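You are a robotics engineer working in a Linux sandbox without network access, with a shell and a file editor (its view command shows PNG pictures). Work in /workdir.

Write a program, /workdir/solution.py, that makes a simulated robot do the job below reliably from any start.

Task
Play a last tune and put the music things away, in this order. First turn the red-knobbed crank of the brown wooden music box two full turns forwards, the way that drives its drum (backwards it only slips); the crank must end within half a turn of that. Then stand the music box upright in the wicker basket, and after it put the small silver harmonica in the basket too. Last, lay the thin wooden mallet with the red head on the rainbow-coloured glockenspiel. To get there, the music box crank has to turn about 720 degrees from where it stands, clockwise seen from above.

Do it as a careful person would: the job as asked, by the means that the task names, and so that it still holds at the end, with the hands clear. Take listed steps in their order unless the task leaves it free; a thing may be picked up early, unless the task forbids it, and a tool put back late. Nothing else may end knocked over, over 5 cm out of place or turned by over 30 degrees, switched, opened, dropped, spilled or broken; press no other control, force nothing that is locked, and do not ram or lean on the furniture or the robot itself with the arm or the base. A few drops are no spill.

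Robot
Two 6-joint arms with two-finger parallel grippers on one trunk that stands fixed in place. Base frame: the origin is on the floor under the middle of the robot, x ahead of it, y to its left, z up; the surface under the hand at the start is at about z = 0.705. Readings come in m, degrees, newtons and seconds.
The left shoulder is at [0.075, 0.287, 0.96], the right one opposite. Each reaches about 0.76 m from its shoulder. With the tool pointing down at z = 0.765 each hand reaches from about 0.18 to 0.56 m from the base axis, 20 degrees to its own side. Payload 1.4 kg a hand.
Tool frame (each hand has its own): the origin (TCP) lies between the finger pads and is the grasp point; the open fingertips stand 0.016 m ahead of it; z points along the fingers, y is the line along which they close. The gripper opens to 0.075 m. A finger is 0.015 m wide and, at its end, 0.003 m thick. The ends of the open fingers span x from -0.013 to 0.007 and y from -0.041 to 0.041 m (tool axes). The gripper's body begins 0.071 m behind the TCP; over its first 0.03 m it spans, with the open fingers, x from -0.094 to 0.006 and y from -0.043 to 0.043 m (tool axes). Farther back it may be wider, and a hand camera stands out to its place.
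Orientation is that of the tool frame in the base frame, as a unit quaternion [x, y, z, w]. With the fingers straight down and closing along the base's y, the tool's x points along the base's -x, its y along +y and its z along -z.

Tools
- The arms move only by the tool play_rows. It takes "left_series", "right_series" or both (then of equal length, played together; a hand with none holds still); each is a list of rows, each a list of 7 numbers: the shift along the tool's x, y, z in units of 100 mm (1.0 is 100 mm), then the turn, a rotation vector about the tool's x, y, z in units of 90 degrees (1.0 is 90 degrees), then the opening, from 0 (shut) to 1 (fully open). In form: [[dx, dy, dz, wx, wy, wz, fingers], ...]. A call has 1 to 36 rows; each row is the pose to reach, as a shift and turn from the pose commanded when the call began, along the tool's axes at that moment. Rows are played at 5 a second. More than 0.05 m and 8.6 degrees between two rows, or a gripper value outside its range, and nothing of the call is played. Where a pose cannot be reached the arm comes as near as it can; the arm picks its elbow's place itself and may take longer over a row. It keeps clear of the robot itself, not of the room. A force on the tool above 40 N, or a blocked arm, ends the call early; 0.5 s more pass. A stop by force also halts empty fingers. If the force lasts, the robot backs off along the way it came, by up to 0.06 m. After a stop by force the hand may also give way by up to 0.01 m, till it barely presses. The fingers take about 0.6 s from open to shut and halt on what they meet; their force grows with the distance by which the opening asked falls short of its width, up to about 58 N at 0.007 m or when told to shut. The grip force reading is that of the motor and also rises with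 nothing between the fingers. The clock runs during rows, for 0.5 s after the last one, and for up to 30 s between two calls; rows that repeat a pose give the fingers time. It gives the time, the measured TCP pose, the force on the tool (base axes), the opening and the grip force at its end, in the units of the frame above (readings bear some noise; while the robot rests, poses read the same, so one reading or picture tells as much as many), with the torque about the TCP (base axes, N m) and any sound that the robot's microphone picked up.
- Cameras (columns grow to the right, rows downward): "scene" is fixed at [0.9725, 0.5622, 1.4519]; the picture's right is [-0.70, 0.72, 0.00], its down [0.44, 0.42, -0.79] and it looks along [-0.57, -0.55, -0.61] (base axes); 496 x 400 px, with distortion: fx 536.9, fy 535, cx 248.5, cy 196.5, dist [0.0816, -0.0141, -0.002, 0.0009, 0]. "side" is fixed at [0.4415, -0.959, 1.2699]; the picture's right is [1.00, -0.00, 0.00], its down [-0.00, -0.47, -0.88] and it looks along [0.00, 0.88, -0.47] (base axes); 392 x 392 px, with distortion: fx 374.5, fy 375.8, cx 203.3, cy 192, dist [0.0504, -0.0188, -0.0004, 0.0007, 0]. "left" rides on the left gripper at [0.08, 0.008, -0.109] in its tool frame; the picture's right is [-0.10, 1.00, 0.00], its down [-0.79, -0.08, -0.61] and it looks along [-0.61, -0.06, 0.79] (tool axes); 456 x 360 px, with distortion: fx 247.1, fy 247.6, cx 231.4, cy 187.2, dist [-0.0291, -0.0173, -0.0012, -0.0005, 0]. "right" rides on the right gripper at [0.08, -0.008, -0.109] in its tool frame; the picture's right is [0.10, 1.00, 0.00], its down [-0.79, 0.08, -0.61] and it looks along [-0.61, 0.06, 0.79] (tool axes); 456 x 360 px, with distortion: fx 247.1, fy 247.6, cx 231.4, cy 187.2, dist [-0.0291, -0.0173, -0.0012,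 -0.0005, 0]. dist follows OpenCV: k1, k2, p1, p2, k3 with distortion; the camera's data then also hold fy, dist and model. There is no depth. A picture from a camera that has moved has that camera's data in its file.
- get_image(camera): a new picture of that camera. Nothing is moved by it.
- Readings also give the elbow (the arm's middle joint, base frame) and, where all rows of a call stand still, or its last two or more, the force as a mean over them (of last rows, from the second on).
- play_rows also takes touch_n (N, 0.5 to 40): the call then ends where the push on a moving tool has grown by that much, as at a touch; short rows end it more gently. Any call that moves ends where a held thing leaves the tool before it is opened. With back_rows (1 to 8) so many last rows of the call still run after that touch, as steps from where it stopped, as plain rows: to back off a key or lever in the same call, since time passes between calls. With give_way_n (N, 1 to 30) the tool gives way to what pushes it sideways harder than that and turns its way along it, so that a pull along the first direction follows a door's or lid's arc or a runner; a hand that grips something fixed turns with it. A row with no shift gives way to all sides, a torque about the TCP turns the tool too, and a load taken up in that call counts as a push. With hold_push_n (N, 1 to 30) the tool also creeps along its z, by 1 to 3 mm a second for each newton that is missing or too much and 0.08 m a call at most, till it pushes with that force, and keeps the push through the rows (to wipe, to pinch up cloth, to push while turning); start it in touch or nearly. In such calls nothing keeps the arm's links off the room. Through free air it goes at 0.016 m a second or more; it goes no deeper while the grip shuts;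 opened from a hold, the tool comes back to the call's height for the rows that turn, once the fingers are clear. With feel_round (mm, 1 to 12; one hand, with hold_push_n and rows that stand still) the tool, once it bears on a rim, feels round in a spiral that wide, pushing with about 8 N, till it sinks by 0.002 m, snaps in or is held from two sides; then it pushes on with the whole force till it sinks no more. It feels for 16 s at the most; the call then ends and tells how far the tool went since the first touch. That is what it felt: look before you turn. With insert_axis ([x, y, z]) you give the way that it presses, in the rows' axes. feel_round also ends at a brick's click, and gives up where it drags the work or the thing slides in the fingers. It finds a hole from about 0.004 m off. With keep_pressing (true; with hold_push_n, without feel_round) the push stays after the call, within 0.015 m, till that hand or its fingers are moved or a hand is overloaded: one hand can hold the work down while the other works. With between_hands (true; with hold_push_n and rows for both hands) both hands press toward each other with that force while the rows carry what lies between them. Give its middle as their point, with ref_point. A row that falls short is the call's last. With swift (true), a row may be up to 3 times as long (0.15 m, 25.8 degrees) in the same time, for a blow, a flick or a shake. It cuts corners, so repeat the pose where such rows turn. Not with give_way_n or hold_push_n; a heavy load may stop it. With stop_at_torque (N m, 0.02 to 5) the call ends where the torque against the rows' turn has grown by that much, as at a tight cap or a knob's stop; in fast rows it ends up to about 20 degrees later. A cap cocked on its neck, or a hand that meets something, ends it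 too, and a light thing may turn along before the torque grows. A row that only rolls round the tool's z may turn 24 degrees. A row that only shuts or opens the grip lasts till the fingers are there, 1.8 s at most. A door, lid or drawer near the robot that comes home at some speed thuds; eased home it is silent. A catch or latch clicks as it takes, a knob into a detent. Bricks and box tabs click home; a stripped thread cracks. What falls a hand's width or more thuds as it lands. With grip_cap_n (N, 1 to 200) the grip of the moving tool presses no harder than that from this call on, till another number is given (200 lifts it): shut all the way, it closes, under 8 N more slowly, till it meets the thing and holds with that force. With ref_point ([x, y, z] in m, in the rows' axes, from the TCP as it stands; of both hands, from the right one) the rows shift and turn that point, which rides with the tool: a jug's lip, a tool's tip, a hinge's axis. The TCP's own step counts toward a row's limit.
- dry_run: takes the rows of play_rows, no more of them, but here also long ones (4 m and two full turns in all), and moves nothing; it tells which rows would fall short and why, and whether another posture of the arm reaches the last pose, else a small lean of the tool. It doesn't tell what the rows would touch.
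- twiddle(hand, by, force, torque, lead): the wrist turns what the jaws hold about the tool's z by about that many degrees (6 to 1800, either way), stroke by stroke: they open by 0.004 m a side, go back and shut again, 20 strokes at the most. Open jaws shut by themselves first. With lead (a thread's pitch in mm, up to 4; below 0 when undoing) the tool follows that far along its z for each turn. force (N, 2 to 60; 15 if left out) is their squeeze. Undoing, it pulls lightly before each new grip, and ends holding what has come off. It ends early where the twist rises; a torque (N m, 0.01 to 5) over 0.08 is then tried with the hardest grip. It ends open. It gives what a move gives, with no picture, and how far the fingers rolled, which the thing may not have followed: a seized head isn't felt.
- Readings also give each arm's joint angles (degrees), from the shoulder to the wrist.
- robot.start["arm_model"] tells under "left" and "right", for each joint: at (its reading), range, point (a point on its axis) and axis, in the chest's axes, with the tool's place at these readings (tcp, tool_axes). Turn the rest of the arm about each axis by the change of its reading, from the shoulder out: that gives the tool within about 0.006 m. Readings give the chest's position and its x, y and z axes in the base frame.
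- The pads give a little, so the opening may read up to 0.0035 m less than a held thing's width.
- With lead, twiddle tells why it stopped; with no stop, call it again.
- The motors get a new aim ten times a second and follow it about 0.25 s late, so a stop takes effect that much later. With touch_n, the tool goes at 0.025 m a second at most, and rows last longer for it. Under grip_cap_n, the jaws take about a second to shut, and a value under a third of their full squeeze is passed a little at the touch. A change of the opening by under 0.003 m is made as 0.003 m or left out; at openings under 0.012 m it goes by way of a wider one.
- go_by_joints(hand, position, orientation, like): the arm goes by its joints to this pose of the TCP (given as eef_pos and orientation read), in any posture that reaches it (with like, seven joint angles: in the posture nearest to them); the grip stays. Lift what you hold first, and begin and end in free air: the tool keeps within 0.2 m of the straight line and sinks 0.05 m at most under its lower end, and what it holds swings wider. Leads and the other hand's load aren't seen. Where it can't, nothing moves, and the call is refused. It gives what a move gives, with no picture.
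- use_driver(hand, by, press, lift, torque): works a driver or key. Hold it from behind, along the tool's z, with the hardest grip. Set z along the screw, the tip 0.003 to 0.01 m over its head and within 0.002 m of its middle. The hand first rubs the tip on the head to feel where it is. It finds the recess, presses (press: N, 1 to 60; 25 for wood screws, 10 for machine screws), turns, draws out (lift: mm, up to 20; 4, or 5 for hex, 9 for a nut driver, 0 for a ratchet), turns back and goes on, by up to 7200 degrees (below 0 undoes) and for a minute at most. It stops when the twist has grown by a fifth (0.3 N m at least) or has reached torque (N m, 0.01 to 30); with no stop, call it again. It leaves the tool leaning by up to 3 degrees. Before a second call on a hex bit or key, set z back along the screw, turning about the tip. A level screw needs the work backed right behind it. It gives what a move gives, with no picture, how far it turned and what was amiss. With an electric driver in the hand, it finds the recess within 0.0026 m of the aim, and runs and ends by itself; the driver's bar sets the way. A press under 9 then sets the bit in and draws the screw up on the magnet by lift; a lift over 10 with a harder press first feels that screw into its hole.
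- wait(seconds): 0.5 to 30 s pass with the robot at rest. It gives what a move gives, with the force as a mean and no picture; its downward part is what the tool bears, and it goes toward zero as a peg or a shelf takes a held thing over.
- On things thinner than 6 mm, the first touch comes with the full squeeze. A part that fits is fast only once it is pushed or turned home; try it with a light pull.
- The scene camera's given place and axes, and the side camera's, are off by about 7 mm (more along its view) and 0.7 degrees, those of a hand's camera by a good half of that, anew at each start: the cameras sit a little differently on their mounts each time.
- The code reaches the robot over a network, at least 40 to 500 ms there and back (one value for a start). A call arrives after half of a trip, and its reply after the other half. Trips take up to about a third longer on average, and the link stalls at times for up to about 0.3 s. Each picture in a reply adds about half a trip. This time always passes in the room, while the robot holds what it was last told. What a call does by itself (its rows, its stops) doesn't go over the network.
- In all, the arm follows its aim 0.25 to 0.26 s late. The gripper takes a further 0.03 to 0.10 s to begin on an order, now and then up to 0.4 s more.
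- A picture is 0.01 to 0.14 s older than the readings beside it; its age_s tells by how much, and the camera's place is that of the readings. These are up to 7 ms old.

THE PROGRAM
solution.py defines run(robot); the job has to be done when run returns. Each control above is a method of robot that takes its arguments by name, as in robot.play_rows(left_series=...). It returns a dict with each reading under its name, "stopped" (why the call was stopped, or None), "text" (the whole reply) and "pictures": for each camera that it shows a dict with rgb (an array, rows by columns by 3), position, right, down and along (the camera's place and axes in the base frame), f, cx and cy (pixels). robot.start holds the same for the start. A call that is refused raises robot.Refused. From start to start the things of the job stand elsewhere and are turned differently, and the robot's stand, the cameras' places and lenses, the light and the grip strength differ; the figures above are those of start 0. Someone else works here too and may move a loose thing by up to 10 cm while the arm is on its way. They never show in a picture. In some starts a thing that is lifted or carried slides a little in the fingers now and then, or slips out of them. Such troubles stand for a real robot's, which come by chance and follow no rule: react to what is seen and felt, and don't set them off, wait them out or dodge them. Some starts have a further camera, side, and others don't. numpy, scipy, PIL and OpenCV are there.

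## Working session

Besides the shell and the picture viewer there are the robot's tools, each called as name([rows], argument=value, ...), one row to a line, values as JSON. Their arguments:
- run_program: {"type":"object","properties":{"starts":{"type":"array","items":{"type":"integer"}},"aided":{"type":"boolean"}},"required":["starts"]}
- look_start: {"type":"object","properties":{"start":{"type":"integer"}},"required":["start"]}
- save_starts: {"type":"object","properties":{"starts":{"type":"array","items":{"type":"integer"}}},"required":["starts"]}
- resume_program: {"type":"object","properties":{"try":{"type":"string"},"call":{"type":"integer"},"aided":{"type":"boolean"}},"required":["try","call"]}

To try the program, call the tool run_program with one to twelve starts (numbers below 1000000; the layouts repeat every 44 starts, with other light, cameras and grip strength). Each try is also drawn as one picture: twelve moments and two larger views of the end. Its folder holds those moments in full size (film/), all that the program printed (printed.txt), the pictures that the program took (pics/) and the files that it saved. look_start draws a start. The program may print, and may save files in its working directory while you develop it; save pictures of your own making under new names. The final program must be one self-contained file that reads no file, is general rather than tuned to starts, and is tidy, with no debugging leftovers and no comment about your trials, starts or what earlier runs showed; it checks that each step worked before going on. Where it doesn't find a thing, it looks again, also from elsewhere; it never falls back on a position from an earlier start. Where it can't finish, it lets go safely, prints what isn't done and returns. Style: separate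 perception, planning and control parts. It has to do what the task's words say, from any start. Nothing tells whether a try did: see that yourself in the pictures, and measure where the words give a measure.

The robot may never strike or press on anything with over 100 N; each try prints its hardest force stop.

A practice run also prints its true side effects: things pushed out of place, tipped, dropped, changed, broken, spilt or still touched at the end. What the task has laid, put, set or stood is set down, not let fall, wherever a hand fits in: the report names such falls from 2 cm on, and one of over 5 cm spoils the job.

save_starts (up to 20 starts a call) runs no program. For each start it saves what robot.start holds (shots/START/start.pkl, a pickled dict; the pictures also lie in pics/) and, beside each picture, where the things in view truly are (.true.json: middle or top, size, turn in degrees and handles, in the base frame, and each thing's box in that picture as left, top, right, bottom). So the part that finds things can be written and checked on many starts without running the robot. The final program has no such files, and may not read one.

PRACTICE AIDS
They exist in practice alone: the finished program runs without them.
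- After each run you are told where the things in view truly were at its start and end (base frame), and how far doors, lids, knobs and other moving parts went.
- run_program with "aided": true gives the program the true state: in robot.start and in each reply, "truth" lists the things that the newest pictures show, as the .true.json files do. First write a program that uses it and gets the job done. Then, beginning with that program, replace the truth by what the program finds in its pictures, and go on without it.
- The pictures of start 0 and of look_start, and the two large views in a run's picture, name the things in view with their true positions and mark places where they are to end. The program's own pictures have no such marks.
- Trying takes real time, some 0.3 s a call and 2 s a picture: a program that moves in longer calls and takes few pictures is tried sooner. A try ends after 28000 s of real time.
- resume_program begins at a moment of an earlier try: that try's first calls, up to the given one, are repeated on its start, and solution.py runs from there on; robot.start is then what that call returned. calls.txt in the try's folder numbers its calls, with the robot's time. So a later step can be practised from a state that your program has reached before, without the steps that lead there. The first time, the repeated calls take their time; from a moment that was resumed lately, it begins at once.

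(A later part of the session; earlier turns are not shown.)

run_program(starts=[1017,1024,1025,1026,1027,1028,1029,1030,1031,1032,1033,1034])

```text
start 1017: the program ran to its end; ended at 307 s after 156 calls; force stops 0; side effects: none; picture: runs/022_start1017/film.png
truly, at the start (base frame, m): music box crank middle [0.512, -0.033, 0.812], turned to -0.0 degrees (shut 0.0, open 360.0); music box middle [0.453, -0.033, 0.744], turned -11.0 degrees; basket top [0.652, 0.269, 0.713], turned -93.0 degrees; harmonica middle [0.324, 0.242, 0.715], turned -96.0 degrees; wicker basket middle [0.652, 0.269, 0.77], turned -93.0 degrees; glockenspiel mallet middle [0.336, -0.296, 0.713], turned 52.0 degrees; toy glockenspiel middle [0.51, -0.287, 0.718], turned -90.0 degrees; music box drum middle [0.448, -0.021, 0.769], turned to 0.0 degrees (shut 0.0, open 360.0)
truly, at the end (base frame, m): music box crank middle [0.673, 0.391, 0.82], turned to 715.8 degrees (shut 0.0, open 360.0); music box middle [0.67, 0.331, 0.752], turned 75.0 degrees; harmonica middle [0.617, 0.205, 0.723], turned 104.0 degrees; wicker basket middle [0.652, 0.269, 0.77], turned -93.0 degrees; glockenspiel mallet middle [0.513, -0.267, 0.738], turned -90.0 degrees; toy glockenspiel middle [0.51, -0.287, 0.718], turned -90.0 degrees
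truly, parts that move: music box crank turns from 0 (shut) to 360 (open) degrees: -0 at the start, -0 to 715.8 on the way, 715.8 at the end; music box drum turns from 0 (shut) to 360 (open) degrees: 0 at the start, 0 to 39.8 on the way, 39.8 at the end; left birch drawer slides from 0 (shut) to 304 (open) mm: 0 at the start, 0 to 0 on the way, 0 at the end; middle birch drawer slides from 0 (shut) to 304 (open) mm: 0 at the start, 0 to 0 on the way, 0 at the end; shape sorter lid turns from 0 (shut) to 115 (open) degrees: -0 at the start, -0 to -0 on the way, -0 at the end
Trying again: the harmonica is not where it was.
Trying again: the left arm was stopped in row 8 (left hand): the held thing left the tool; the commanded pose is now the measured one.
Trying again: the harmonica left the fingers.

start 1024: the program ran to its end; ended at 316 s after 166 calls; force stops 0; side effects: none; picture: runs/022_start1024/film.png
truly, at the start (base frame, m): music box crank middle [0.47, 0.005, 0.812], turned to -0.0 degrees (shut 0.0, open 360.0); music box middle [0.478, -0.054, 0.744], turned 87.0 degrees; basket top [0.676, 0.225, 0.713], turned -18.0 degrees; harmonica middle [0.318, 0.188, 0.715], turned -115.0 degrees; wicker basket middle [0.676, 0.225, 0.77], turned -18.0 degrees; glockenspiel mallet middle [0.414, -0.384, 0.713], turned 44.0 degrees; toy glockenspiel middle [0.584, -0.34, 0.718], turned -90.0 degrees; music box drum middle [0.467, -0.061, 0.769], turned to 0.0 degrees (shut 0.0, open 360.0)
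truly, at the end (base frame, m): music box crank middle [0.588, 0.286, 0.82], turned to 706.6 degrees (shut 0.0, open 360.0); music box middle [0.648, 0.282, 0.752], turned 159.0 degrees; basket top [0.684, 0.229, 0.713], turned -19.0 degrees; harmonica middle [0.736, 0.178, 0.723], turned -2.0 degrees; wicker basket middle [0.684, 0.229, 0.77], turned -19.0 degrees; glockenspiel mallet middle [0.583, -0.324, 0.738], turned -90.0 degrees; toy glockenspiel middle [0.584, -0.34, 0.718], turned -90.0 degrees
truly, parts that move: music box crank turns from 0 (shut) to 360 (open) degrees: -0 at the start, -0 to 707.7 on the way, 706.6 at the end; music box drum turns from 0 (shut) to 360 (open) degrees: 0 at the start, 0 to 39.5 on the way, 39.5 at the end; left birch drawer slides from 0 (shut) to 304 (open) mm: 0 at the start, 0 to 0 on the way, 0 at the end; middle birch drawer slides from 0 (shut) to 304 (open) mm: 0 at the start, 0 to 0 on the way, 0 at the end; shape sorter lid turns from 0 (shut) to 115 (open) degrees: -0 at the start, -0 to -0 on the way, -0 at the end

start 1025: the program ran to its end; ended at 266 s after 161 calls; force stops 0; side effects: none; picture: runs/022_start1025/film.png
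truly, at the start (base frame, m): music box crank middle [0.291, 0.055, 0.812], turned to -0.0 degrees (shut 0.0, open 360.0); music box middle [0.304, -0.003, 0.744], turned 92.0 degrees; basket top [0.513, 0.235, 0.713], turned 89.0 degrees; harmonica middle [0.282, 0.133, 0.715], turned -158.0 degrees; wicker basket middle [0.513, 0.235, 0.77], turned 89.0 degrees; glockenspiel mallet middle [0.241, -0.244, 0.713], turned 95.0 degrees; toy glockenspiel middle [0.472, -0.211, 0.718], turned 95.0 degrees; green hexagon block middle [0.608, -0.282, 0.724], turned -39.0 degrees; yellow triangle block middle [0.635, -0.226, 0.724], turned -56.0 degrees; blue cylinder block middle [0.608, -0.176, 0.724], turned -73.0 degrees; middle birch drawer middle [0.381, -0.328, 0.591], slid to 0.0 (shut 0.0, open 0.304); music box drum middle [0.293, -0.01, 0.769], turned to 0.0 degrees (shut 0.0, open 360.0); red cube block middle [0.63, -0.123, 0.721], turned -90.0 degrees; blue stacking ring middle [0.585, -0.053, 0.714], turned -90.0 degrees; shape sorter lid middle [0.763, -0.198, 0.794], turned to -0.0 degrees (shut 0.0, open 115.0); shape sorter box middle [0.765, -0.198, 0.747], turned -90.0 degrees
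truly, at the end (base frame, m): music box crank middle [0.451, 0.299, 0.82], turned to 717.7 degrees (shut 0.0, open 360.0); music box middle [0.509, 0.311, 0.752], turned 180.0 degrees; basket top [0.513, 0.235, 0.713], turned 89.0 degrees; harmonica middle [0.527, 0.193, 0.723], turned -122.0 degrees; wicker basket middle [0.513, 0.235, 0.77], turned 89.0 degrees; glockenspiel mallet middle [0.468, -0.23, 0.738], turned 93.0 degrees; toy glockenspiel middle [0.472, -0.211, 0.718], turned 95.0 degrees
truly, parts that move: music box crank turns from 0 (shut) to 360 (open) degrees: -0 at the start, -0 to 719.4 on the way, 717.7 at the end; middle birch drawer slides from 0 (shut) to 304 (open) mm: 0 at the start, 0 to 0 on the way, 0 at the end; music box drum turns from 0 (shut) to 360 (open) degrees: 0 at the start, 0 to 42.4 on the way, 42.4 at the end; shape sorter lid turns from 0 (shut) to 115 (open) degrees: -0 at the start, -0 to -0 on the way, -0 at the end; left birch drawer slides from 0 (shut) to 304 (open) mm: 0 at the start, 0 to 0 on the way, 0 at the end
Trying again: the left arm was stopped in row 8 (left hand): the held thing left the tool; the commanded pose is now the measured one.
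Trying again: the music box left the fingers.
Trying again: the music box is not where it was.

start 1026: the program ran to its end; ended at 305 s after 149 calls; force stops 0; side effects: none; picture: runs/022_start1026/film.png
truly, at the start (base frame, m): music box crank middle [0.491, -0.016, 0.812], turned to -0.0 degrees (shut 0.0, open 360.0); music box middle [0.47, -0.072, 0.744], turned 59.0 degrees; basket top [0.69, 0.263, 0.713], turned 10.0 degrees; harmonica middle [0.382, 0.177, 0.715], turned -17.0 degrees; wicker basket middle [0.69, 0.263, 0.77], turned 10.0 degrees; glockenspiel mallet middle [0.354, -0.379, 0.713], turned 92.0 degrees; toy glockenspiel middle [0.556, -0.29, 0.718], turned -90.0 degrees; music box drum middle [0.457, -0.072, 0.769], turned to 0.0 degrees (shut 0.0, open 360.0)
truly, at the end (base frame, m): music box crank middle [0.765, 0.311, 0.82], turned to 714.6 degrees (shut 0.0, open 360.0); music box middle [0.71, 0.287, 0.752], turned 11.0 degrees; harmonica middle [0.587, 0.251, 0.723], turned 83.0 degrees; wicker basket middle [0.69, 0.263, 0.77], turned 10.0 degrees; glockenspiel mallet middle [0.558, -0.275, 0.738], turned -90.0 degrees; toy glockenspiel middle [0.556, -0.29, 0.718], turned -90.0 degrees
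truly, parts that move: music box crank turns from 0 (shut) to 360 (open) degrees: -0 at the start, -10 to 717.3 on the way, 714.6 at the end; music box drum turns from 0 (shut) to 360 (open) degrees: 0 at the start, 0 to 39.9 on the way, 39.9 at the end; left birch drawer slides from 0 (shut) to 304 (open) mm: 0 at the start, 0 to 0 on the way, 0 at the end; middle birch drawer slides from 0 (shut) to 304 (open) mm: 0 at the start, 0 to 0 on the way, 0 at the end; right birch drawer slides from 0 (shut) to 304 (open) mm: 0 at the start, 0 to 0 on the way, 0 at the end; shape sorter lid turns from 0 (shut) to 115 (open) degrees: -0 at the start, -0 to -0 on the way, -0 at the end
Trying again: the music box is not where it was.

start 1027: the program ran to its end; ended at 250 s after 139 calls; force stops 0; side effects: none; picture: runs/022_start1027/film.png
truly, at the start (base frame, m): music box crank middle [0.445, 0.067, 0.812], turned to -0.0 degrees (shut 0.0, open 360.0); music box middle [0.462, 0.124, 0.744], turned -117.0 degrees; basket top [0.5, 0.413, 0.713], turned 0.0 degrees; harmonica middle [0.249, 0.382, 0.715], turned -177.0 degrees; wicker basket middle [0.5, 0.413, 0.77], turned 0.0 degrees; glockenspiel mallet middle [0.272, -0.148, 0.713], turned 130.0 degrees; toy glockenspiel middle [0.449, -0.126, 0.718], turned -75.0 degrees; green hexagon block middle [0.608, -0.186, 0.724], turned -39.0 degrees; yellow triangle block middle [0.635, -0.13, 0.724], turned -56.0 degrees; blue cylinder block middle [0.608, -0.08, 0.724], turned -73.0 degrees; music box drum middle [0.475, 0.125, 0.769], turned to 0.0 degrees (shut 0.0, open 360.0); red cube block middle [0.63, -0.027, 0.721], turned -90.0 degrees; shape sorter lid middle [0.763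, -0.102, 0.794], turned to -0.0 degrees (shut 0.0, open 115.0); blue stacking ring middle [0.585, 0.043, 0.714], turned -90.0 degrees; shape sorter box middle [0.765, -0.102, 0.747], turned -90.0 degrees
truly, at the end (base frame, m): music box crank middle [0.415, 0.471, 0.82], turned to 728.1 degrees (shut 0.0, open 360.0); music box middle [0.421, 0.412, 0.752], turned 90.0 degrees; basket top [0.5, 0.413, 0.713], turned 0.0 degrees; harmonica middle [0.546, 0.382, 0.723], turned -140.0 degrees; wicker basket middle [0.5, 0.413, 0.77], turned 0.0 degrees; glockenspiel mallet middle [0.441, -0.109, 0.738], turned -74.0 degrees; toy glockenspiel middle [0.449, -0.126, 0.718], turned -75.0 degrees; music box drum middle [0.41, 0.406, 0.777], turned to 40.6 degrees (shut 0.0, open 360.0)
truly, parts that move: music box crank turns from 0 (shut) to 360 (open) degrees: -0 at the start, -0 to 729.4 on the way, 728.1 at the end; music box drum turns from 0 (shut) to 360 (open) degrees: 0 at the start, 0 to 40.6 on the way, 40.6 at the end; shape sorter lid turns from 0 (shut) to 115 (open) degrees: -0 at the start, -0 to -0 on the way, -0 at the end; left birch drawer slides from 0 (shut) to 304 (open) mm: 0 at the start, 0 to 0 on the way, 0 at the end; top grey drawer slides from 0 (shut) to 296 (open) mm: 0 at the start, 0 to 0 on the way, 0 at the end; middle birch drawer slides from 0 (shut) to 304 (open) mm: 0 at the start, 0 to 0 on the way, 0 at the end

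start 1028: the program ran to its end; ended at 328 s after 145 calls; force stops 0; side effects: none; picture: runs/022_start1028/film.png
truly, at the start (base frame, m): music box crank middle [0.407, -0.2, 0.812], turned to -0.0 degrees (shut 0.0, open 360.0); music box middle [0.447, -0.156, 0.744], turned -143.0 degrees; basket top [0.617, 0.203, 0.713], turned 135.0 degrees; harmonica middle [0.309, 0.175, 0.715], turned 146.0 degrees; wicker basket middle [0.617, 0.203, 0.77], turned 135.0 degrees; glockenspiel mallet middle [0.323, -0.448, 0.713], turned -82.0 degrees; toy glockenspiel middle [0.499, -0.38, 0.718], turned -99.0 degrees; music box drum middle [0.459, -0.161, 0.769], turned to 0.0 degrees (shut 0.0, open 360.0)
truly, at the end (base frame, m): music box crank middle [0.538, 0.295, 0.82], turned to 705.6 degrees (shut 0.0, open 360.0); music box middle [0.592, 0.268, 0.752], turned 135.0 degrees; basket top [0.617, 0.203, 0.713], turned 135.0 degrees; harmonica middle [0.626, 0.155, 0.723], turned 149.0 degrees; wicker basket middle [0.617, 0.203, 0.77], turned 135.0 degrees; glockenspiel mallet middle [0.499, -0.365, 0.738], turned -101.0 degrees; toy glockenspiel middle [0.499, -0.38, 0.718], turned -99.0 degrees
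truly, parts that move: music box crank turns from 0 (shut) to 360 (open) degrees: -0 at the start, -0 to 720.7 on the way, 705.6 at the end; music box drum turns from 0 (shut) to 360 (open) degrees: 0 at the start, 0 to 40.1 on the way, 40.1 at the end; middle birch drawer slides from 0 (shut) to 304 (open) mm: 0 at the start, 0 to 0 on the way, 0 at the end; left birch drawer slides from 0 (shut) to 304 (open) mm: 0 at the start, 0 to 0 on the way, 0 at the end; shape sorter lid turns from 0 (shut) to 115 (open) degrees: -0 at the start, -0 to -0 on the way, -0 at the end

start 1029: the program ran to its end; ended at 255 s after 124 calls; force stops 0; side effects: none; picture: runs/022_start1029/film.png
truly, at the start (base frame, m): music box crank middle [0.39, 0.07, 0.812], turned to -0.0 degrees (shut 0.0, open 360.0); music box middle [0.335, 0.048, 0.744], turned 11.0 degrees; basket top [0.57, 0.276, 0.713], turned -89.0 degrees; harmonica middle [0.259, 0.33, 0.715], turned -111.0 degrees; wicker basket middle [0.57, 0.276, 0.77], turned -89.0 degrees; glockenspiel mallet middle [0.236, -0.188, 0.713], turned 86.0 degrees; toy glockenspiel middle [0.431, -0.299, 0.718], turned -100.0 degrees; music box drum middle [0.326, 0.057, 0.769], turned to 0.0 degrees (shut 0.0, open 360.0); blue stacking ring middle [0.585, -0.048, 0.714], turned -90.0 degrees
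truly, at the end (base frame, m): music box crank middle [0.625, 0.367, 0.82], turned to 716.7 degrees (shut 0.0, open 360.0); music box middle [0.567, 0.352, 0.752], turned 2.0 degrees; basket top [0.57, 0.276, 0.713], turned -89.0 degrees; harmonica middle [0.555, 0.232, 0.723], turned 92.0 degrees; wicker basket middle [0.57, 0.276, 0.77], turned -89.0 degrees; glockenspiel mallet middle [0.433, -0.281, 0.738], turned -100.0 degrees; toy glockenspiel middle [0.431, -0.299, 0.718], turned -100.0 degrees
truly, parts that move: music box crank turns from 0 (shut) to 360 (open) degrees: -0 at the start, -0 to 716.7 on the way, 716.7 at the end; music box drum turns from 0 (shut) to 360 (open) degrees: 0 at the start, 0 to 39.8 on the way, 39.8 at the end; left birch drawer slides from 0 (shut) to 304 (open) mm: 0 at the start, 0 to 0 on the way, 0 at the end; middle birch drawer slides from 0 (shut) to 304 (open) mm: 0 at the start, 0 to 0 on the way, 0 at the end; top grey drawer slides from 0 (shut) to 296 (open) mm: 0 at the start, 0 to 0 on the way, 0 at the end; middle grey drawer slides from 0 (shut) to 296 (open) mm: 0 at the start, 0 to 0 on the way, 0 at the end; shape sorter lid turns from 0 (shut) to 115 (open) degrees: -0 at the start, -0 to -0 on the way, -0 at the end

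start 1030: the program ran to its end; ended at 223 s after 117 calls; force stops 0; side effects: none; picture: runs/022_start1030/film.png
truly, at the start (base frame, m): music box crank middle [0.5, 0.099, 0.812], turned to -0.0 degrees (shut 0.0, open 360.0); music box middle [0.453, 0.136, 0.744], turned -49.0 degrees; basket top [0.5, 0.439, 0.713], turned 0.0 degrees; harmonica middle [0.23, 0.424, 0.715], turned 78.0 degrees; wicker basket middle [0.5, 0.439, 0.77], turned 0.0 degrees; glockenspiel mallet middle [0.299, -0.075, 0.713], turned 41.0 degrees; toy glockenspiel middle [0.46, -0.101, 0.718], turned -90.0 degrees; green hexagon block middle [0.608, -0.16, 0.724], turned -39.0 degrees; music box drum middle [0.457, 0.149, 0.769], turned to 0.0 degrees (shut 0.0, open 360.0); yellow triangle block middle [0.635, -0.104, 0.724], turned -56.0 degrees; blue cylinder block middle [0.608, -0.054, 0.724], turned -73.0 degrees; red cube block middle [0.63, -0.001, 0.721], turned -90.0 degrees; shape sorter lid middle [0.763, -0.076, 0.794], turned to -0.0 degrees (shut 0.0, open 115.0); blue stacking ring middle [0.585, 0.069, 0.714], turned -90.0 degrees
truly, at the end (base frame, m): music box crank middle [0.412, 0.498, 0.82], turned to 721.0 degrees (shut 0.0, open 360.0); music box middle [0.422, 0.439, 0.752], turned 89.0 degrees; basket top [0.5, 0.439, 0.713], turned 0.0 degrees; harmonica middle [0.541, 0.419, 0.723], turned 0.0 degrees; wicker basket middle [0.5, 0.439, 0.77], turned 0.0 degrees; glockenspiel mallet middle [0.461, -0.121, 0.738], turned 90.0 degrees; toy glockenspiel middle [0.46, -0.101, 0.718], turned -90.0 degrees; music box drum middle [0.411, 0.432, 0.777], turned to 40.3 degrees (shut 0.0, open 360.0)
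truly, parts that move: music box crank turns from 0 (shut) to 360 (open) degrees: -0 at the start, -0 to 724.7 on the way, 721 at the end; music box drum turns from 0 (shut) to 360 (open) degrees: 0 at the start, 0 to 40.3 on the way, 40.3 at the end; shape sorter lid turns from 0 (shut) to 115 (open) degrees: -0 at the start, -0 to -0 on the way, -0 at the end; left birch drawer slides from 0 (shut) to 304 (open) mm: 0 at the start, 0 to 0 on the way, 0 at the end; top grey drawer slides from 0 (shut) to 296 (open) mm: 0 at the start, 0 to 0 on the way, 0 at the end; middle grey drawer slides from 0 (shut) to 296 (open) mm: 0 at the start, 0 to 0 on the way, 0 at the end

start 1031: the program ran to its end; ended at 271 s after 130 calls; force stops 0; side effects: none; picture: runs/022_start1031/film.png
truly, at the start (base frame, m): music box crank middle [0.536, -0.098, 0.812], turned to -0.0 degrees (shut 0.0, open 360.0); music box middle [0.477, -0.09, 0.744], turned -18.0 degrees; basket top [0.564, 0.2, 0.713], turned 73.0 degrees; harmonica middle [0.298, 0.131, 0.715], turned -169.0 degrees; wicker basket middle [0.564, 0.2, 0.77], turned 73.0 degrees; glockenspiel mallet middle [0.385, -0.423, 0.713], turned 91.0 degrees; toy glockenspiel middle [0.5, -0.451, 0.718], turned -75.0 degrees; music box drum middle [0.474, -0.077, 0.769], turned to 0.0 degrees (shut 0.0, open 360.0)
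truly, at the end (base frame, m): music box crank middle [0.598, 0.298, 0.82], turned to 724.9 degrees (shut 0.0, open 360.0); music box middle [0.589, 0.24, 0.752], turned 73.0 degrees; basket top [0.564, 0.2, 0.713], turned 73.0 degrees; harmonica middle [0.503, 0.167, 0.723], turned 87.0 degrees; wicker basket middle [0.564, 0.2, 0.77], turned 73.0 degrees; glockenspiel mallet middle [0.508, -0.467, 0.738], turned 106.0 degrees; toy glockenspiel middle [0.5, -0.451, 0.718], turned -75.0 degrees
truly, parts that move: music box crank turns from 0 (shut) to 360 (open) degrees: -0 at the start, -0 to 725.5 on the way, 724.9 at the end; music box drum turns from 0 (shut) to 360 (open) degrees: 0 at the start, 0 to 40.3 on the way, 40.3 at the end; left birch drawer slides from 0 (shut) to 304 (open) mm: 0 at the start, 0 to 0 on the way, 0 at the end; middle birch drawer slides from 0 (shut) to 304 (open) mm: 0 at the start, 0 to 0 on the way, 0 at the end; shape sorter lid turns from 0 (shut) to 115 (open) degrees: -0 at the start, -0 to -0 on the way, -0 at the end

start 1032: the program ran to its end; ended at 293 s after 144 calls; force stops 0; side effects: none; picture: runs/022_start1032/film.png
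truly, at the start (base frame, m): music box crank middle [0.467, -0.195, 0.812], turned to -0.0 degrees (shut 0.0, open 360.0); music box middle [0.417, -0.227, 0.744], turned 22.0 degrees; basket top [0.559, 0.21, 0.713], turned 89.0 degrees; harmonica middle [0.321, -0.094, 0.715], turned 113.0 degrees; wicker basket middle [0.559, 0.21, 0.77], turned 89.0 degrees; glockenspiel mallet middle [0.335, -0.447, 0.713], turned -88.0 degrees; toy glockenspiel middle [0.457, -0.492, 0.718], turned -74.0 degrees; music box drum middle [0.406, -0.22, 0.769], turned to 0.0 degrees (shut 0.0, open 360.0); blue stacking ring middle [0.585, -0.247, 0.714], turned -90.0 degrees; blue cylinder block middle [0.608, -0.37, 0.724], turned -73.0 degrees
truly, at the end (base frame, m): music box crank middle [0.503, 0.114, 0.82], turned to 706.5 degrees (shut 0.0, open 360.0); music box middle [0.56, 0.132, 0.752], turned 179.0 degrees; basket top [0.559, 0.21, 0.713], turned 89.0 degrees; harmonica middle [0.59, 0.247, 0.723], turned -91.0 degrees; wicker basket middle [0.559, 0.21, 0.77], turned 89.0 degrees; glockenspiel mallet middle [0.45, -0.475, 0.738], turned -74.0 degrees; toy glockenspiel middle [0.457, -0.492, 0.718], turned -74.0 degrees
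truly, parts that move: music box crank turns from 0 (shut) to 360 (open) degrees: -0 at the start, -0 to 714.9 on the way, 706.5 at the end; music box drum turns from 0 (shut) to 360 (open) degrees: 0 at the start, 0 to 39.8 on the way, 39.8 at the end; shape sorter lid turns from 0 (shut) to 115 (open) degrees: -0 at the start, -0 to -0 on the way, -0 at the end; left birch drawer slides from 0 (shut) to 304 (open) mm: 0 at the start, 0 to 0 on the way, 0 at the end; small spray bottle trigger turns from 0 (shut) to 20 (open) degrees: -0 at the start, -0 to -0 on the way, -0 at the end; dial turns from 0 (shut) to 355 (open) degrees: 0 at the start, 0 to 0 on the way, 0 at the end

start 1033: the program ran to its end; ended at 390 s after 203 calls; force stops 0; side effects: none; picture: runs/022_start1033/film.png
truly, at the start (base frame, m): music box crank middle [0.584, -0.036, 0.812], turned to -0.0 degrees (shut 0.0, open 360.0); music box middle [0.569, -0.093, 0.744], turned 65.0 degrees; basket top [0.698, 0.271, 0.713], turned 92.0 degrees; harmonica middle [0.368, 0.228, 0.715], turned 65.0 degrees; wicker basket middle [0.698, 0.271, 0.77], turned 92.0 degrees; glockenspiel mallet middle [0.407, -0.203, 0.713], turned 71.0 degrees; toy glockenspiel middle [0.56, -0.321, 0.718], turned -90.0 degrees; music box drum middle [0.556, -0.095, 0.769], turned to 0.0 degrees (shut 0.0, open 360.0)
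truly, at the end (base frame, m): music box crank middle [0.645, 0.186, 0.82], turned to 716.0 degrees (shut 0.0, open 360.0); music box middle [0.703, 0.199, 0.752], turned -180.0 degrees; basket top [0.706, 0.264, 0.713], turned 91.0 degrees; harmonica middle [0.708, 0.319, 0.723], turned -74.0 degrees; wicker basket middle [0.706, 0.264, 0.77], turned 91.0 degrees; glockenspiel mallet middle [0.56, -0.341, 0.738], turned 89.0 degrees; toy glockenspiel middle [0.56, -0.321, 0.718], turned -90.0 degrees
truly, parts that move: music box crank turns from 0 (shut) to 360 (open) degrees: -0 at the start, -0 to 717.5 on the way, 716 at the end; music box drum turns from 0 (shut) to 360 (open) degrees: 0 at the start, 0 to 39.9 on the way, 39.9 at the end; left birch drawer slides from 0 (shut) to 304 (open) mm: 0 at the start, 0 to 0 on the way, 0 at the end; top grey drawer slides from 0 (shut) to 296 (open) mm: 0 at the start, 0 to 0 on the way, 0 at the end; shape sorter lid turns from 0 (shut) to 115 (open) degrees: -0 at the start, -0 to -0 on the way, -0 at the end
Trying again: the harmonica is not where it was.

start 1034: the program ran to its end; ended at 256 s after 126 calls; force stops 0; side effects: none; picture: runs/022_start1034/film.png
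truly, at the start (base frame, m): music box crank middle [0.422, -0.113, 0.812], turned to -0.0 degrees (shut 0.0, open 360.0); music box middle [0.481, -0.102, 0.744], turned 180.0 degrees; basket top [0.598, 0.156, 0.713], turned 86.0 degrees; harmonica middle [0.306, 0.218, 0.715], turned -107.0 degrees; wicker basket middle [0.598, 0.156, 0.77], turned 86.0 degrees; glockenspiel mallet middle [0.295, -0.272, 0.713], turned 102.0 degrees; toy glockenspiel middle [0.518, -0.392, 0.718], turned 87.0 degrees; music box drum middle [0.488, -0.113, 0.769], turned to 0.0 degrees (shut 0.0, open 360.0)
truly, at the end (base frame, m): music box crank middle [0.531, 0.08, 0.82], turned to 721.4 degrees (shut 0.0, open 360.0); music box middle [0.59, 0.087, 0.752], turned 176.0 degrees; basket top [0.598, 0.156, 0.713], turned 86.0 degrees; harmonica middle [0.588, 0.204, 0.723], turned 102.0 degrees; wicker basket middle [0.598, 0.156, 0.77], turned 86.0 degrees; glockenspiel mallet middle [0.518, -0.41, 0.738], turned 88.0 degrees; toy glockenspiel middle [0.518, -0.392, 0.718], turned 87.0 degrees
truly, parts that move: music box crank turns from 0 (shut) to 360 (open) degrees: -0 at the start, -0 to 721.4 on the way, 721.4 at the end; music box drum turns from 0 (shut) to 360 (open) degrees: 0 at the start, 0 to 40.1 on the way, 40.1 at the end; left birch drawer slides from 0 (shut) to 304 (open) mm: 0 at the start, 0 to 0 on the way, 0 at the end; middle birch drawer slides from 0 (shut) to 304 (open) mm: 0 at the start, 0 to 0 on the way, 0 at the end; shape sorter lid turns from 0 (shut) to 115 (open) degrees: -0 at the start, -0 to -0 on the way, -0 at the end
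```

run_program(starts=[1035,1036,1037,1038,1039,1040,1041,1042,1043,1044,1045])

```text
start 1035: the program ran to its end; ended at 296 s after 144 calls; force stops 0; side effects: none; picture: runs/023_start1035/film.png
truly, at the start (base frame, m): music box crank middle [0.618, -0.012, 0.812], turned to -0.0 degrees (shut 0.0, open 360.0); music box middle [0.629, -0.07, 0.744], turned 90.0 degrees; basket top [0.625, 0.358, 0.713], turned 8.0 degrees; harmonica middle [0.362, 0.131, 0.715], turned -44.0 degrees; wicker basket middle [0.625, 0.358, 0.77], turned 8.0 degrees; glockenspiel mallet middle [0.403, -0.254, 0.713], turned -19.0 degrees; toy glockenspiel middle [0.649, -0.29, 0.718], turned -90.0 degrees
truly, at the end (base frame, m): music box crank middle [0.5, 0.347, 0.82], turned to 723.8 degrees (shut 0.0, open 360.0); music box middle [0.557, 0.364, 0.752], turned -172.0 degrees; basket top [0.625, 0.358, 0.713], turned 8.0 degrees; harmonica middle [0.702, 0.335, 0.723], turned 22.0 degrees; wicker basket middle [0.625, 0.358, 0.77], turned 8.0 degrees; glockenspiel mallet middle [0.65, -0.271, 0.738], turned -90.0 degrees; toy glockenspiel middle [0.649, -0.29, 0.718], turned -90.0 degrees
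truly, parts that move: music box crank turns from 0 (shut) to 360 (open) degrees: -0 at the start, -0 to 724.3 on the way, 723.8 at the end; music box drum turns from 0 (shut) to 360 (open) degrees: 0 at the start, 0 to 40.3 on the way, 40.3 at the end; left birch drawer slides from 0 (shut) to 304 (open) mm: 0 at the start, 0 to 0 on the way, 0 at the end; shape sorter lid turns from 0 (shut) to 115 (open) degrees: -0 at the start, -0 to -0 on the way, -0 at the end; middle birch drawer slides from 0 (shut) to 304 (open) mm: 0 at the start, 0 to 0 on the way, 0 at the end; small spray bottle trigger turns from 0 (shut) to 20 (open) degrees: -0 at the start, -0 to -0 on the way, -0 at the end

start 1036: the program ran to its end; ended at 356 s after 203 calls; force stops 0; side effects: none; picture: runs/023_start1036/film.png
truly, at the start (base frame, m): music box crank middle [0.611, -0.062, 0.812], turned to -0.0 degrees (shut 0.0, open 360.0); music box middle [0.622, -0.12, 0.744], turned 90.0 degrees; basket top [0.739, 0.238, 0.713], turned 167.0 degrees; harmonica middle [0.425, 0.205, 0.715], turned 58.0 degrees; wicker basket middle [0.739, 0.238, 0.77], turned 167.0 degrees; glockenspiel mallet middle [0.455, -0.428, 0.713], turned 117.0 degrees; toy glockenspiel middle [0.642, -0.34, 0.718], turned -90.0 degrees
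truly, at the end (base frame, m): music box crank middle [0.631, 0.261, 0.82], turned to 722.3 degrees (shut 0.0, open 360.0); music box middle [0.69, 0.259, 0.752], turned 169.0 degrees; basket top [0.743, 0.21, 0.713], turned 168.0 degrees; harmonica middle [0.807, 0.153, 0.723], turned -11.0 degrees; wicker basket middle [0.743, 0.21, 0.77], turned 168.0 degrees; glockenspiel mallet middle [0.645, -0.321, 0.738], turned -90.0 degrees; toy glockenspiel middle [0.642, -0.34, 0.718], turned -90.0 degrees
truly, parts that move: music box crank turns from 0 (shut) to 360 (open) degrees: -0 at the start, -0 to 722.3 on the way, 722.3 at the end; music box drum turns from 0 (shut) to 360 (open) degrees: 0 at the start, 0 to 40.2 on the way, 40.2 at the end; left birch drawer slides from 0 (shut) to 304 (open) mm: 0 at the start, 0 to 0 on the way, 0 at the end; shape sorter lid turns from 0 (shut) to 115 (open) degrees: -0 at the start, -0 to -0 on the way, -0 at the end

start 1037: the program ran to its end; ended at 244 s after 129 calls; force stops 0; side effects: none; picture: runs/023_start1037/film.png
truly, at the start (base frame, m): music box crank middle [0.337, -0.234, 0.812], turned to -0.0 degrees (shut 0.0, open 360.0); music box middle [0.372, -0.186, 0.744], turned -137.0 degrees; basket top [0.554, 0.087, 0.713], turned -3.0 degrees; harmonica middle [0.298, 0.125, 0.715], turned 39.0 degrees; wicker basket middle [0.554, 0.087, 0.77], turned -3.0 degrees; glockenspiel mallet middle [0.234, -0.346, 0.713], turned -96.0 degrees; toy glockenspiel middle [0.45, -0.491, 0.718], turned 110.0 degrees; music box drum middle [0.385, -0.189, 0.769], turned to 0.0 degrees (shut 0.0, open 360.0); blue stacking ring middle [0.585, -0.28, 0.714], turned -90.0 degrees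; blue cylinder block middle [0.608, -0.403, 0.724], turned -73.0 degrees; red cube block middle [0.63, -0.35, 0.721], turned -90.0 degrees
truly, at the end (base frame, m): music box crank middle [0.46, 0.016, 0.82], turned to 723.4 degrees (shut 0.0, open 360.0); music box middle [0.453, 0.075, 0.752], turned -92.0 degrees; basket top [0.554, 0.087, 0.713], turned -3.0 degrees; harmonica middle [0.598, 0.079, 0.723], turned -31.0 degrees; wicker basket middle [0.554, 0.087, 0.77], turned -3.0 degrees; glockenspiel mallet middle [0.456, -0.508, 0.738], turned 111.0 degrees; toy glockenspiel middle [0.45, -0.491, 0.718], turned 110.0 degrees
truly, parts that move: music box crank turns from 0 (shut) to 360 (open) degrees: -0 at the start, -0 to 724.4 on the way, 723.4 at the end; music box drum turns from 0 (shut) to 360 (open) degrees: 0 at the start, 0 to 40.6 on the way, 40.6 at the end; left birch drawer slides from 0 (shut) to 304 (open) mm: 0 at the start, 0 to 0 on the way, 0 at the end; shape sorter lid turns from 0 (shut) to 115 (open) degrees: -0 at the start, -0 to -0 on the way, -0 at the end

start 1038: the program ran to its end; ended at 293 s after 155 calls; force stops 0; side effects: none; picture: runs/023_start1038/film.png
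truly, at the start (base frame, m): music box crank middle [0.503, 0.032, 0.812], turned to -0.0 degrees (shut 0.0, open 360.0); music box middle [0.489, 0.09, 0.744], turned -88.0 degrees; basket top [0.639, 0.363, 0.713], turned -90.0 degrees; harmonica middle [0.387, 0.305, 0.715], turned 15.0 degrees; wicker basket middle [0.639, 0.363, 0.77], turned -90.0 degrees; glockenspiel mallet middle [0.441, -0.122, 0.713], turned -81.0 degrees; toy glockenspiel middle [0.545, -0.151, 0.718], turned 91.0 degrees; music box drum middle [0.5, 0.097, 0.769], turned to 0.0 degrees (shut 0.0, open 360.0)
truly, at the end (base frame, m): music box crank middle [0.559, 0.268, 0.82], turned to 728.8 degrees (shut 0.0, open 360.0); music box middle [0.618, 0.273, 0.752], turned 179.0 degrees; basket top [0.639, 0.363, 0.713], turned -90.0 degrees; harmonica middle [0.659, 0.406, 0.723], turned 107.0 degrees; wicker basket middle [0.639, 0.363, 0.77], turned -90.0 degrees; glockenspiel mallet middle [0.547, -0.169, 0.738], turned 92.0 degrees; toy glockenspiel middle [0.548, -0.151, 0.718], turned 92.0 degrees
truly, parts that move: music box crank turns from 0 (shut) to 360 (open) degrees: -0 at the start, -0 to 729.3 on the way, 728.8 at the end; music box drum turns from 0 (shut) to 360 (open) degrees: 0 at the start, 0 to 40.6 on the way, 40.6 at the end; left birch drawer slides from 0 (shut) to 304 (open) mm: 0 at the start, 0 to 0 on the way, 0 at the end; shape sorter lid turns from 0 (shut) to 115 (open) degrees: -0 at the start, -0 to -0 on the way, -0 at the end; top grey drawer slides from 0 (shut) to 296 (open) mm: 0 at the start, 0 to 0 on the way, 0 at the end; middle grey drawer slides from 0 (shut) to 296 (open) mm: 0 at the start, 0 to 0 on the way, 0 at the end
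Trying again: the music box is not where it was.

start 1039: the program ran to its end; ended at 356 s after 173 calls; force stops 0; side effects: none; picture: runs/023_start1039/film.png
truly, at the start (base frame, m): music box crank middle [0.434, -0.205, 0.812], turned to -0.0 degrees (shut 0.0, open 360.0); music box middle [0.484, -0.237, 0.744], turned 136.0 degrees; basket top [0.649, 0.097, 0.713], turned 24.0 degrees; harmonica middle [0.357, 0.095, 0.715], turned -62.0 degrees; wicker basket middle [0.649, 0.097, 0.77], turned 24.0 degrees; glockenspiel mallet middle [0.302, -0.318, 0.713], turned 73.0 degrees; toy glockenspiel middle [0.486, -0.503, 0.718], turned 74.0 degrees
truly, at the end (base frame, m): music box crank middle [0.737, 0.16, 0.82], turned to 719.5 degrees (shut 0.0, open 360.0); music box middle [0.681, 0.141, 0.752], turned 8.0 degrees; basket top [0.649, 0.097, 0.713], turned 24.0 degrees; harmonica middle [0.633, 0.049, 0.723], turned -39.0 degrees; wicker basket middle [0.649, 0.097, 0.77], turned 24.0 degrees; glockenspiel mallet middle [0.476, -0.519, 0.738], turned 74.0 degrees; toy glockenspiel middle [0.486, -0.503, 0.718], turned 74.0 degrees
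truly, parts that move: music box crank turns from 0 (shut) to 360 (open) degrees: -0 at the start, -0 to 719.5 on the way, 719.5 at the end; music box drum turns from 0 (shut) to 360 (open) degrees: 0 at the start, 0 to 40.1 on the way, 40.1 at the end; middle birch drawer slides from 0 (shut) to 304 (open) mm: 0 at the start, 0 to 0 on the way, 0 at the end; left birch drawer slides from 0 (shut) to 304 (open) mm: 0 at the start, 0 to 0 on the way, 0 at the end; shape sorter lid turns from 0 (shut) to 115 (open) degrees: -0 at the start, -0 to -0 on the way, -0 at the end
Trying again: the left hand was held up on its way down.

start 1040: the program ran to its end; ended at 260 s after 124 calls; force stops 0; side effects: none; picture: runs/023_start1040/film.png
truly, at the start (base frame, m): music box crank middle [0.33, -0.173, 0.812], turned to -0.0 degrees (shut 0.0, open 360.0); music box middle [0.376, -0.135, 0.744], turned -151.0 degrees; basket top [0.561, 0.233, 0.713], turned -41.0 degrees; harmonica middle [0.275, 0.062, 0.715], turned 95.0 degrees; wicker basket middle [0.561, 0.233, 0.77], turned -41.0 degrees; glockenspiel mallet middle [0.379, -0.359, 0.713], turned 75.0 degrees; toy glockenspiel middle [0.51, -0.45, 0.718], turned -90.0 degrees; music box drum middle [0.387, -0.141, 0.769], turned to 0.0 degrees (shut 0.0, open 360.0)
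truly, at the end (base frame, m): music box crank middle [0.532, 0.334, 0.82], turned to 716.7 degrees (shut 0.0, open 360.0); music box middle [0.504, 0.281, 0.752], turned 50.0 degrees; basket top [0.561, 0.233, 0.713], turned -41.0 degrees; harmonica middle [0.57, 0.181, 0.723], turned 139.0 degrees; wicker basket middle [0.561, 0.233, 0.77], turned -41.0 degrees; glockenspiel mallet middle [0.51, -0.468, 0.738], turned 90.0 degrees; toy glockenspiel middle [0.51, -0.45, 0.718], turned -90.0 degrees
truly, parts that move: music box crank turns from 0 (shut) to 360 (open) degrees: -0 at the start, -0 to 717.5 on the way, 716.7 at the end; music box drum turns from 0 (shut) to 360 (open) degrees: 0 at the start, 0 to 39.9 on the way, 39.9 at the end; middle birch drawer slides from 0 (shut) to 304 (open) mm: 0 at the start, 0 to 0 on the way, 0 at the end; left birch drawer slides from 0 (shut) to 304 (open) mm: 0 at the start, 0 to 0 on the way, 0 at the end; shape sorter lid turns from 0 (shut) to 115 (open) degrees: -0 at the start, -0 to -0 on the way, -0 at the end

start 1041: the program ran to its end; ended at 279 s after 125 calls; force stops 0; side effects: none; picture: runs/023_start1041/film.png
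truly, at the start (base frame, m): music box crank middle [0.364, 0.065, 0.812], turned to -0.0 degrees (shut 0.0, open 360.0); music box middle [0.389, 0.011, 0.744], turned 104.0 degrees; basket top [0.606, 0.326, 0.713], turned 163.0 degrees; harmonica middle [0.245, 0.319, 0.715], turned 85.0 degrees; wicker basket middle [0.606, 0.326, 0.77], turned 163.0 degrees; glockenspiel mallet middle [0.297, -0.151, 0.713], turned -89.0 degrees; toy glockenspiel middle [0.456, -0.218, 0.718], turned -105.0 degrees; green hexagon block middle [0.608, -0.243, 0.724], turned -39.0 degrees; middle birch drawer middle [0.381, -0.278, 0.591], slid to 0.0 (shut 0.0, open 0.304); yellow triangle block middle [0.635, -0.187, 0.724], turned -56.0 degrees; blue cylinder block middle [0.608, -0.137, 0.724], turned -73.0 degrees; music box drum middle [0.38, 0.001, 0.769], turned to 0.0 degrees (shut 0.0, open 360.0); red cube block middle [0.63, -0.084, 0.721], turned -90.0 degrees; blue stacking ring middle [0.585, -0.014, 0.714], turned -90.0 degrees; shape sorter lid middle [0.763, -0.159, 0.794], turned to -0.0 degrees (shut 0.0, open 115.0); shape sorter box middle [0.765, -0.159, 0.747], turned -90.0 degrees
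truly, at the end (base frame, m): music box crank middle [0.492, 0.36, 0.82], turned to 705.9 degrees (shut 0.0, open 360.0); music box middle [0.552, 0.361, 0.752], turned 164.0 degrees; basket top [0.606, 0.326, 0.713], turned 163.0 degrees; harmonica middle [0.682, 0.338, 0.723], turned -151.0 degrees; wicker basket middle [0.606, 0.326, 0.77], turned 163.0 degrees; glockenspiel mallet middle [0.46, -0.2, 0.738], turned -106.0 degrees; toy glockenspiel middle [0.457, -0.218, 0.718], turned -105.0 degrees; sponge middle [0.535, -0.685, 0.721]
truly, parts that move: music box crank turns from 0 (shut) to 360 (open) degrees: -0 at the start, -0 to 710.8 on the way, 705.9 at the end; middle birch drawer slides from 0 (shut) to 304 (open) mm: 0 at the start, 0 to 0 on the way, 0 at the end; music box drum turns from 0 (shut) to 360 (open) degrees: 0 at the start, 0 to 39.5 on the way, 39.5 at the end; shape sorter lid turns from 0 (shut) to 115 (open) degrees: -0 at the start, -0 to -0 on the way, -0 at the end; left birch drawer slides from 0 (shut) to 304 (open) mm: 0 at the start, 0 to 0 on the way, 0 at the end

start 1042: the program ran to its end; ended at 293 s after 151 calls; force stops 0; side effects: none; picture: runs/023_start1042/film.png
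truly, at the start (base frame, m): music box crank middle [0.533, -0.252, 0.812], turned to -0.0 degrees (shut 0.0, open 360.0); music box middle [0.501, -0.202, 0.744], turned -68.0 degrees; harmonica middle [0.349, 0.099, 0.715], turned -38.0 degrees; wicker basket middle [0.611, 0.114, 0.77], turned -3.0 degrees; glockenspiel mallet middle [0.358, -0.199, 0.713], turned -117.0 degrees; toy glockenspiel middle [0.521, -0.436, 0.718], turned -114.0 degrees; music box drum middle [0.508, -0.191, 0.769], turned to 0.0 degrees (shut 0.0, open 360.0)
truly, at the end (base frame, m): music box crank middle [0.714, 0.119, 0.82], turned to 725.6 degrees (shut 0.0, open 360.0); music box middle [0.655, 0.114, 0.752], turned -2.0 degrees; harmonica middle [0.527, 0.12, 0.723], turned 86.0 degrees; wicker basket middle [0.611, 0.114, 0.77], turned -3.0 degrees; glockenspiel mallet middle [0.527, -0.419, 0.738], turned -114.0 degrees; toy glockenspiel middle [0.521, -0.436, 0.718], turned -114.0 degrees
truly, parts that move: music box crank turns from 0 (shut) to 360 (open) degrees: -0 at the start, -0 to 725.7 on the way, 725.6 at the end; music box drum turns from 0 (shut) to 360 (open) degrees: 0 at the start, 0 to 40.3 on the way, 40.3 at the end; middle birch drawer slides from 0 (shut) to 304 (open) mm: 0 at the start, 0 to 0 on the way, 0 at the end; shape sorter lid turns from 0 (shut) to 115 (open) degrees: -0 at the start, -0 to -0 on the way, -0 at the end; left birch drawer slides from 0 (shut) to 304 (open) mm: 0 at the start, 0 to 0 on the way, 0 at the end; small spray bottle trigger turns from 0 (shut) to 20 (open) degrees: -0 at the start, -0 to -0 on the way, -0 at the end; dial turns from 0 (shut) to 355 (open) degrees: 0 at the start, 0 to 0 on the way, 0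 at the end

start 1043: the program ran to its end; ended at 275 s after 147 calls; force stops 0; side effects: none; picture: runs/023_start1043/film.png
truly, at the start (base frame, m): music box crank middle [0.336, -0.132, 0.812], turned to -0.0 degrees (shut 0.0, open 360.0); music box middle [0.393, -0.114, 0.744], turned -173.0 degrees; basket top [0.644, 0.147, 0.713], turned 25.0 degrees; harmonica middle [0.277, 0.023, 0.715], turned 86.0 degrees; wicker basket middle [0.644, 0.147, 0.77], turned 25.0 degrees; glockenspiel mallet middle [0.349, -0.39, 0.713], turned 73.0 degrees; toy glockenspiel middle [0.507, -0.404, 0.718], turned 87.0 degrees; music box drum middle [0.401, -0.124, 0.769], turned to 0.0 degrees (shut 0.0, open 360.0); blue stacking ring middle [0.635, -0.198, 0.714], turned -90.0 degrees
truly, at the end (base frame, m): music box crank middle [0.541, 0.052, 0.82], turned to 703.0 degrees (shut 0.0, open 360.0); music box middle [0.584, 0.095, 0.752], turned -154.0 degrees; basket top [0.624, 0.146, 0.713], turned 26.0 degrees; harmonica middle [0.689, 0.192, 0.723], turned -165.0 degrees; wicker basket middle [0.624, 0.146, 0.77], turned 26.0 degrees; glockenspiel mallet middle [0.504, -0.417, 0.739], turned 87.0 degrees; toy glockenspiel middle [0.507, -0.404, 0.718], turned 87.0 degrees
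truly, parts that move: music box crank turns from 0 (shut) to 360 (open) degrees: -0 at the start, -0 to 707.9 on the way, 703 at the end; music box drum turns from 0 (shut) to 360 (open) degrees: 0 at the start, 0 to 39.6 on the way, 39.6 at the end; middle birch drawer slides from 0 (shut) to 304 (open) mm: 0 at the start, 0 to 0 on the way, 0 at the end; left birch drawer slides from 0 (shut) to 304 (open) mm: 0 at the start, 0 to 0 on the way, 0 at the end; shape sorter lid turns from 0 (shut) to 115 (open) degrees: -0 at the start, -0 to -0 on the way, -0 at the end

start 1044: the program ran to its end; ended at 318 s after 197 calls; force stops 1, the hardest at 40 N; side effects: none; picture: runs/023_start1044/film.png
truly, at the start (base frame, m): music box crank middle [0.424, -0.041, 0.812], turned to -0.0 degrees (shut 0.0, open 360.0); music box middle [0.402, 0.014, 0.744], turned -79.0 degrees; basket top [0.669, 0.223, 0.713], turned 68.0 degrees; harmonica middle [0.301, 0.171, 0.715], turned -74.0 degrees; wicker basket middle [0.669, 0.223, 0.77], turned 68.0 degrees; glockenspiel mallet middle [0.34, -0.381, 0.713], turned 107.0 degrees; toy glockenspiel middle [0.511, -0.321, 0.718], turned 79.0 degrees; music box drum middle [0.411, 0.023, 0.769], turned to 0.0 degrees (shut 0.0, open 360.0)
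truly, at the end (base frame, m): music box crank middle [0.707, 0.138, 0.82], turned to 731.5 degrees (shut 0.0, open 360.0); music box middle [0.651, 0.156, 0.752], turned -22.0 degrees; basket top [0.68, 0.222, 0.713], turned 67.0 degrees; harmonica middle [0.678, 0.286, 0.723], turned 67.0 degrees; wicker basket middle [0.68, 0.222, 0.77], turned 67.0 degrees; glockenspiel mallet middle [0.504, -0.34, 0.738], turned 81.0 degrees; toy glockenspiel middle [0.512, -0.321, 0.718], turned 79.0 degrees
truly, parts that move: music box crank turns from 0 (shut) to 360 (open) degrees: -0 at the start, -0 to 731.5 on the way, 731.5 at the end; music box drum turns from 0 (shut) to 360 (open) degrees: 0 at the start, 0 to 40.6 on the way, 40.6 at the end; left birch drawer slides from 0 (shut) to 304 (open) mm: 0 at the start, 0 to 0 on the way, 0 at the end; middle birch drawer slides from 0 (shut) to 304 (open) mm: 0 at the start, 0 to 0 on the way, 0 at the end; top grey drawer slides from 0 (shut) to 296 (open) mm: 0 at the start, 0 to 0 on the way, 0 at the end; middle grey drawer slides from 0 (shut) to 296 (open) mm: 0 at the start, 0 to 0 on the way, 0 at the end; shape sorter lid turns from 0 (shut) to 115 (open) degrees: -0 at the start, -0 to -0 on the way, -0 at the end
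Trying again: the left arm was stopped in row 1 (left hand): the force on the tool passed its limit at 40 N (the readings are from after the stop); the commanded pose is now the measured one.
Trying again: the left arm was stopped in row 6 (left hand): the held thing left the tool; the commanded pose is now the measured one.
Trying again: the music box left the fingers.

start 1045: the program ran to its end; ended at 249 s after 130 calls; force stops 0; side effects: none; picture: runs/023_start1045/film.png
truly, at the start (base frame, m): music box crank middle [0.307, -0.082, 0.812], turned to -0.0 degrees (shut 0.0, open 360.0); music box middle [0.366, -0.074, 0.744], turned 177.0 degrees; basket top [0.656, 0.273, 0.713], turned -66.0 degrees; harmonica middle [0.343, 0.141, 0.715], turned 13.0 degrees; wicker basket middle [0.656, 0.273, 0.77], turned -66.0 degrees; glockenspiel mallet middle [0.351, -0.359, 0.713], turned -104.0 degrees; toy glockenspiel middle [0.51, -0.274, 0.718], turned -90.0 degrees; music box drum middle [0.372, -0.085, 0.769], turned to 0.0 degrees (shut 0.0, open 360.0)
truly, at the end (base frame, m): music box crank middle [0.568, 0.316, 0.82], turned to 718.0 degrees (shut 0.0, open 360.0); music box middle [0.617, 0.351, 0.752], turned -156.0 degrees; basket top [0.656, 0.273, 0.713], turned -66.0 degrees; harmonica middle [0.72, 0.212, 0.723], turned -24.0 degrees; wicker basket middle [0.656, 0.273, 0.77], turned -66.0 degrees; glockenspiel mallet middle [0.51, -0.258, 0.738], turned -90.0 degrees; toy glockenspiel middle [0.51, -0.274, 0.718], turned -90.0 degrees
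truly, parts that move: music box crank turns from 0 (shut) to 360 (open) degrees: -0 at the start, -0 to 719.2 on the way, 718 at the end; music box drum turns from 0 (shut) to 360 (open) degrees: 0 at the start, 0 to 40.1 on the way, 40.1 at the end; middle birch drawer slides from 0 (shut) to 304 (open) mm: 0 at the start, 0 to 0 on the way, 0 at the end; left birch drawer slides from 0 (shut) to 304 (open) mm: 0 at the start, 0 to 0 on the way, 0 at the end; top grey drawer slides from 0 (shut) to 296 (open) mm: 0 at the start, 0 to 0 on the way, 0 at the end; right birch drawer slides from 0 (shut) to 304 (open) mm: 0 at the start, 0 to 0 on the way, 0 at the end; shape sorter lid turns from 0 (shut) to 115 (open) degrees: -0 at the start, -0 to -0 on the way, -0 at the end
```

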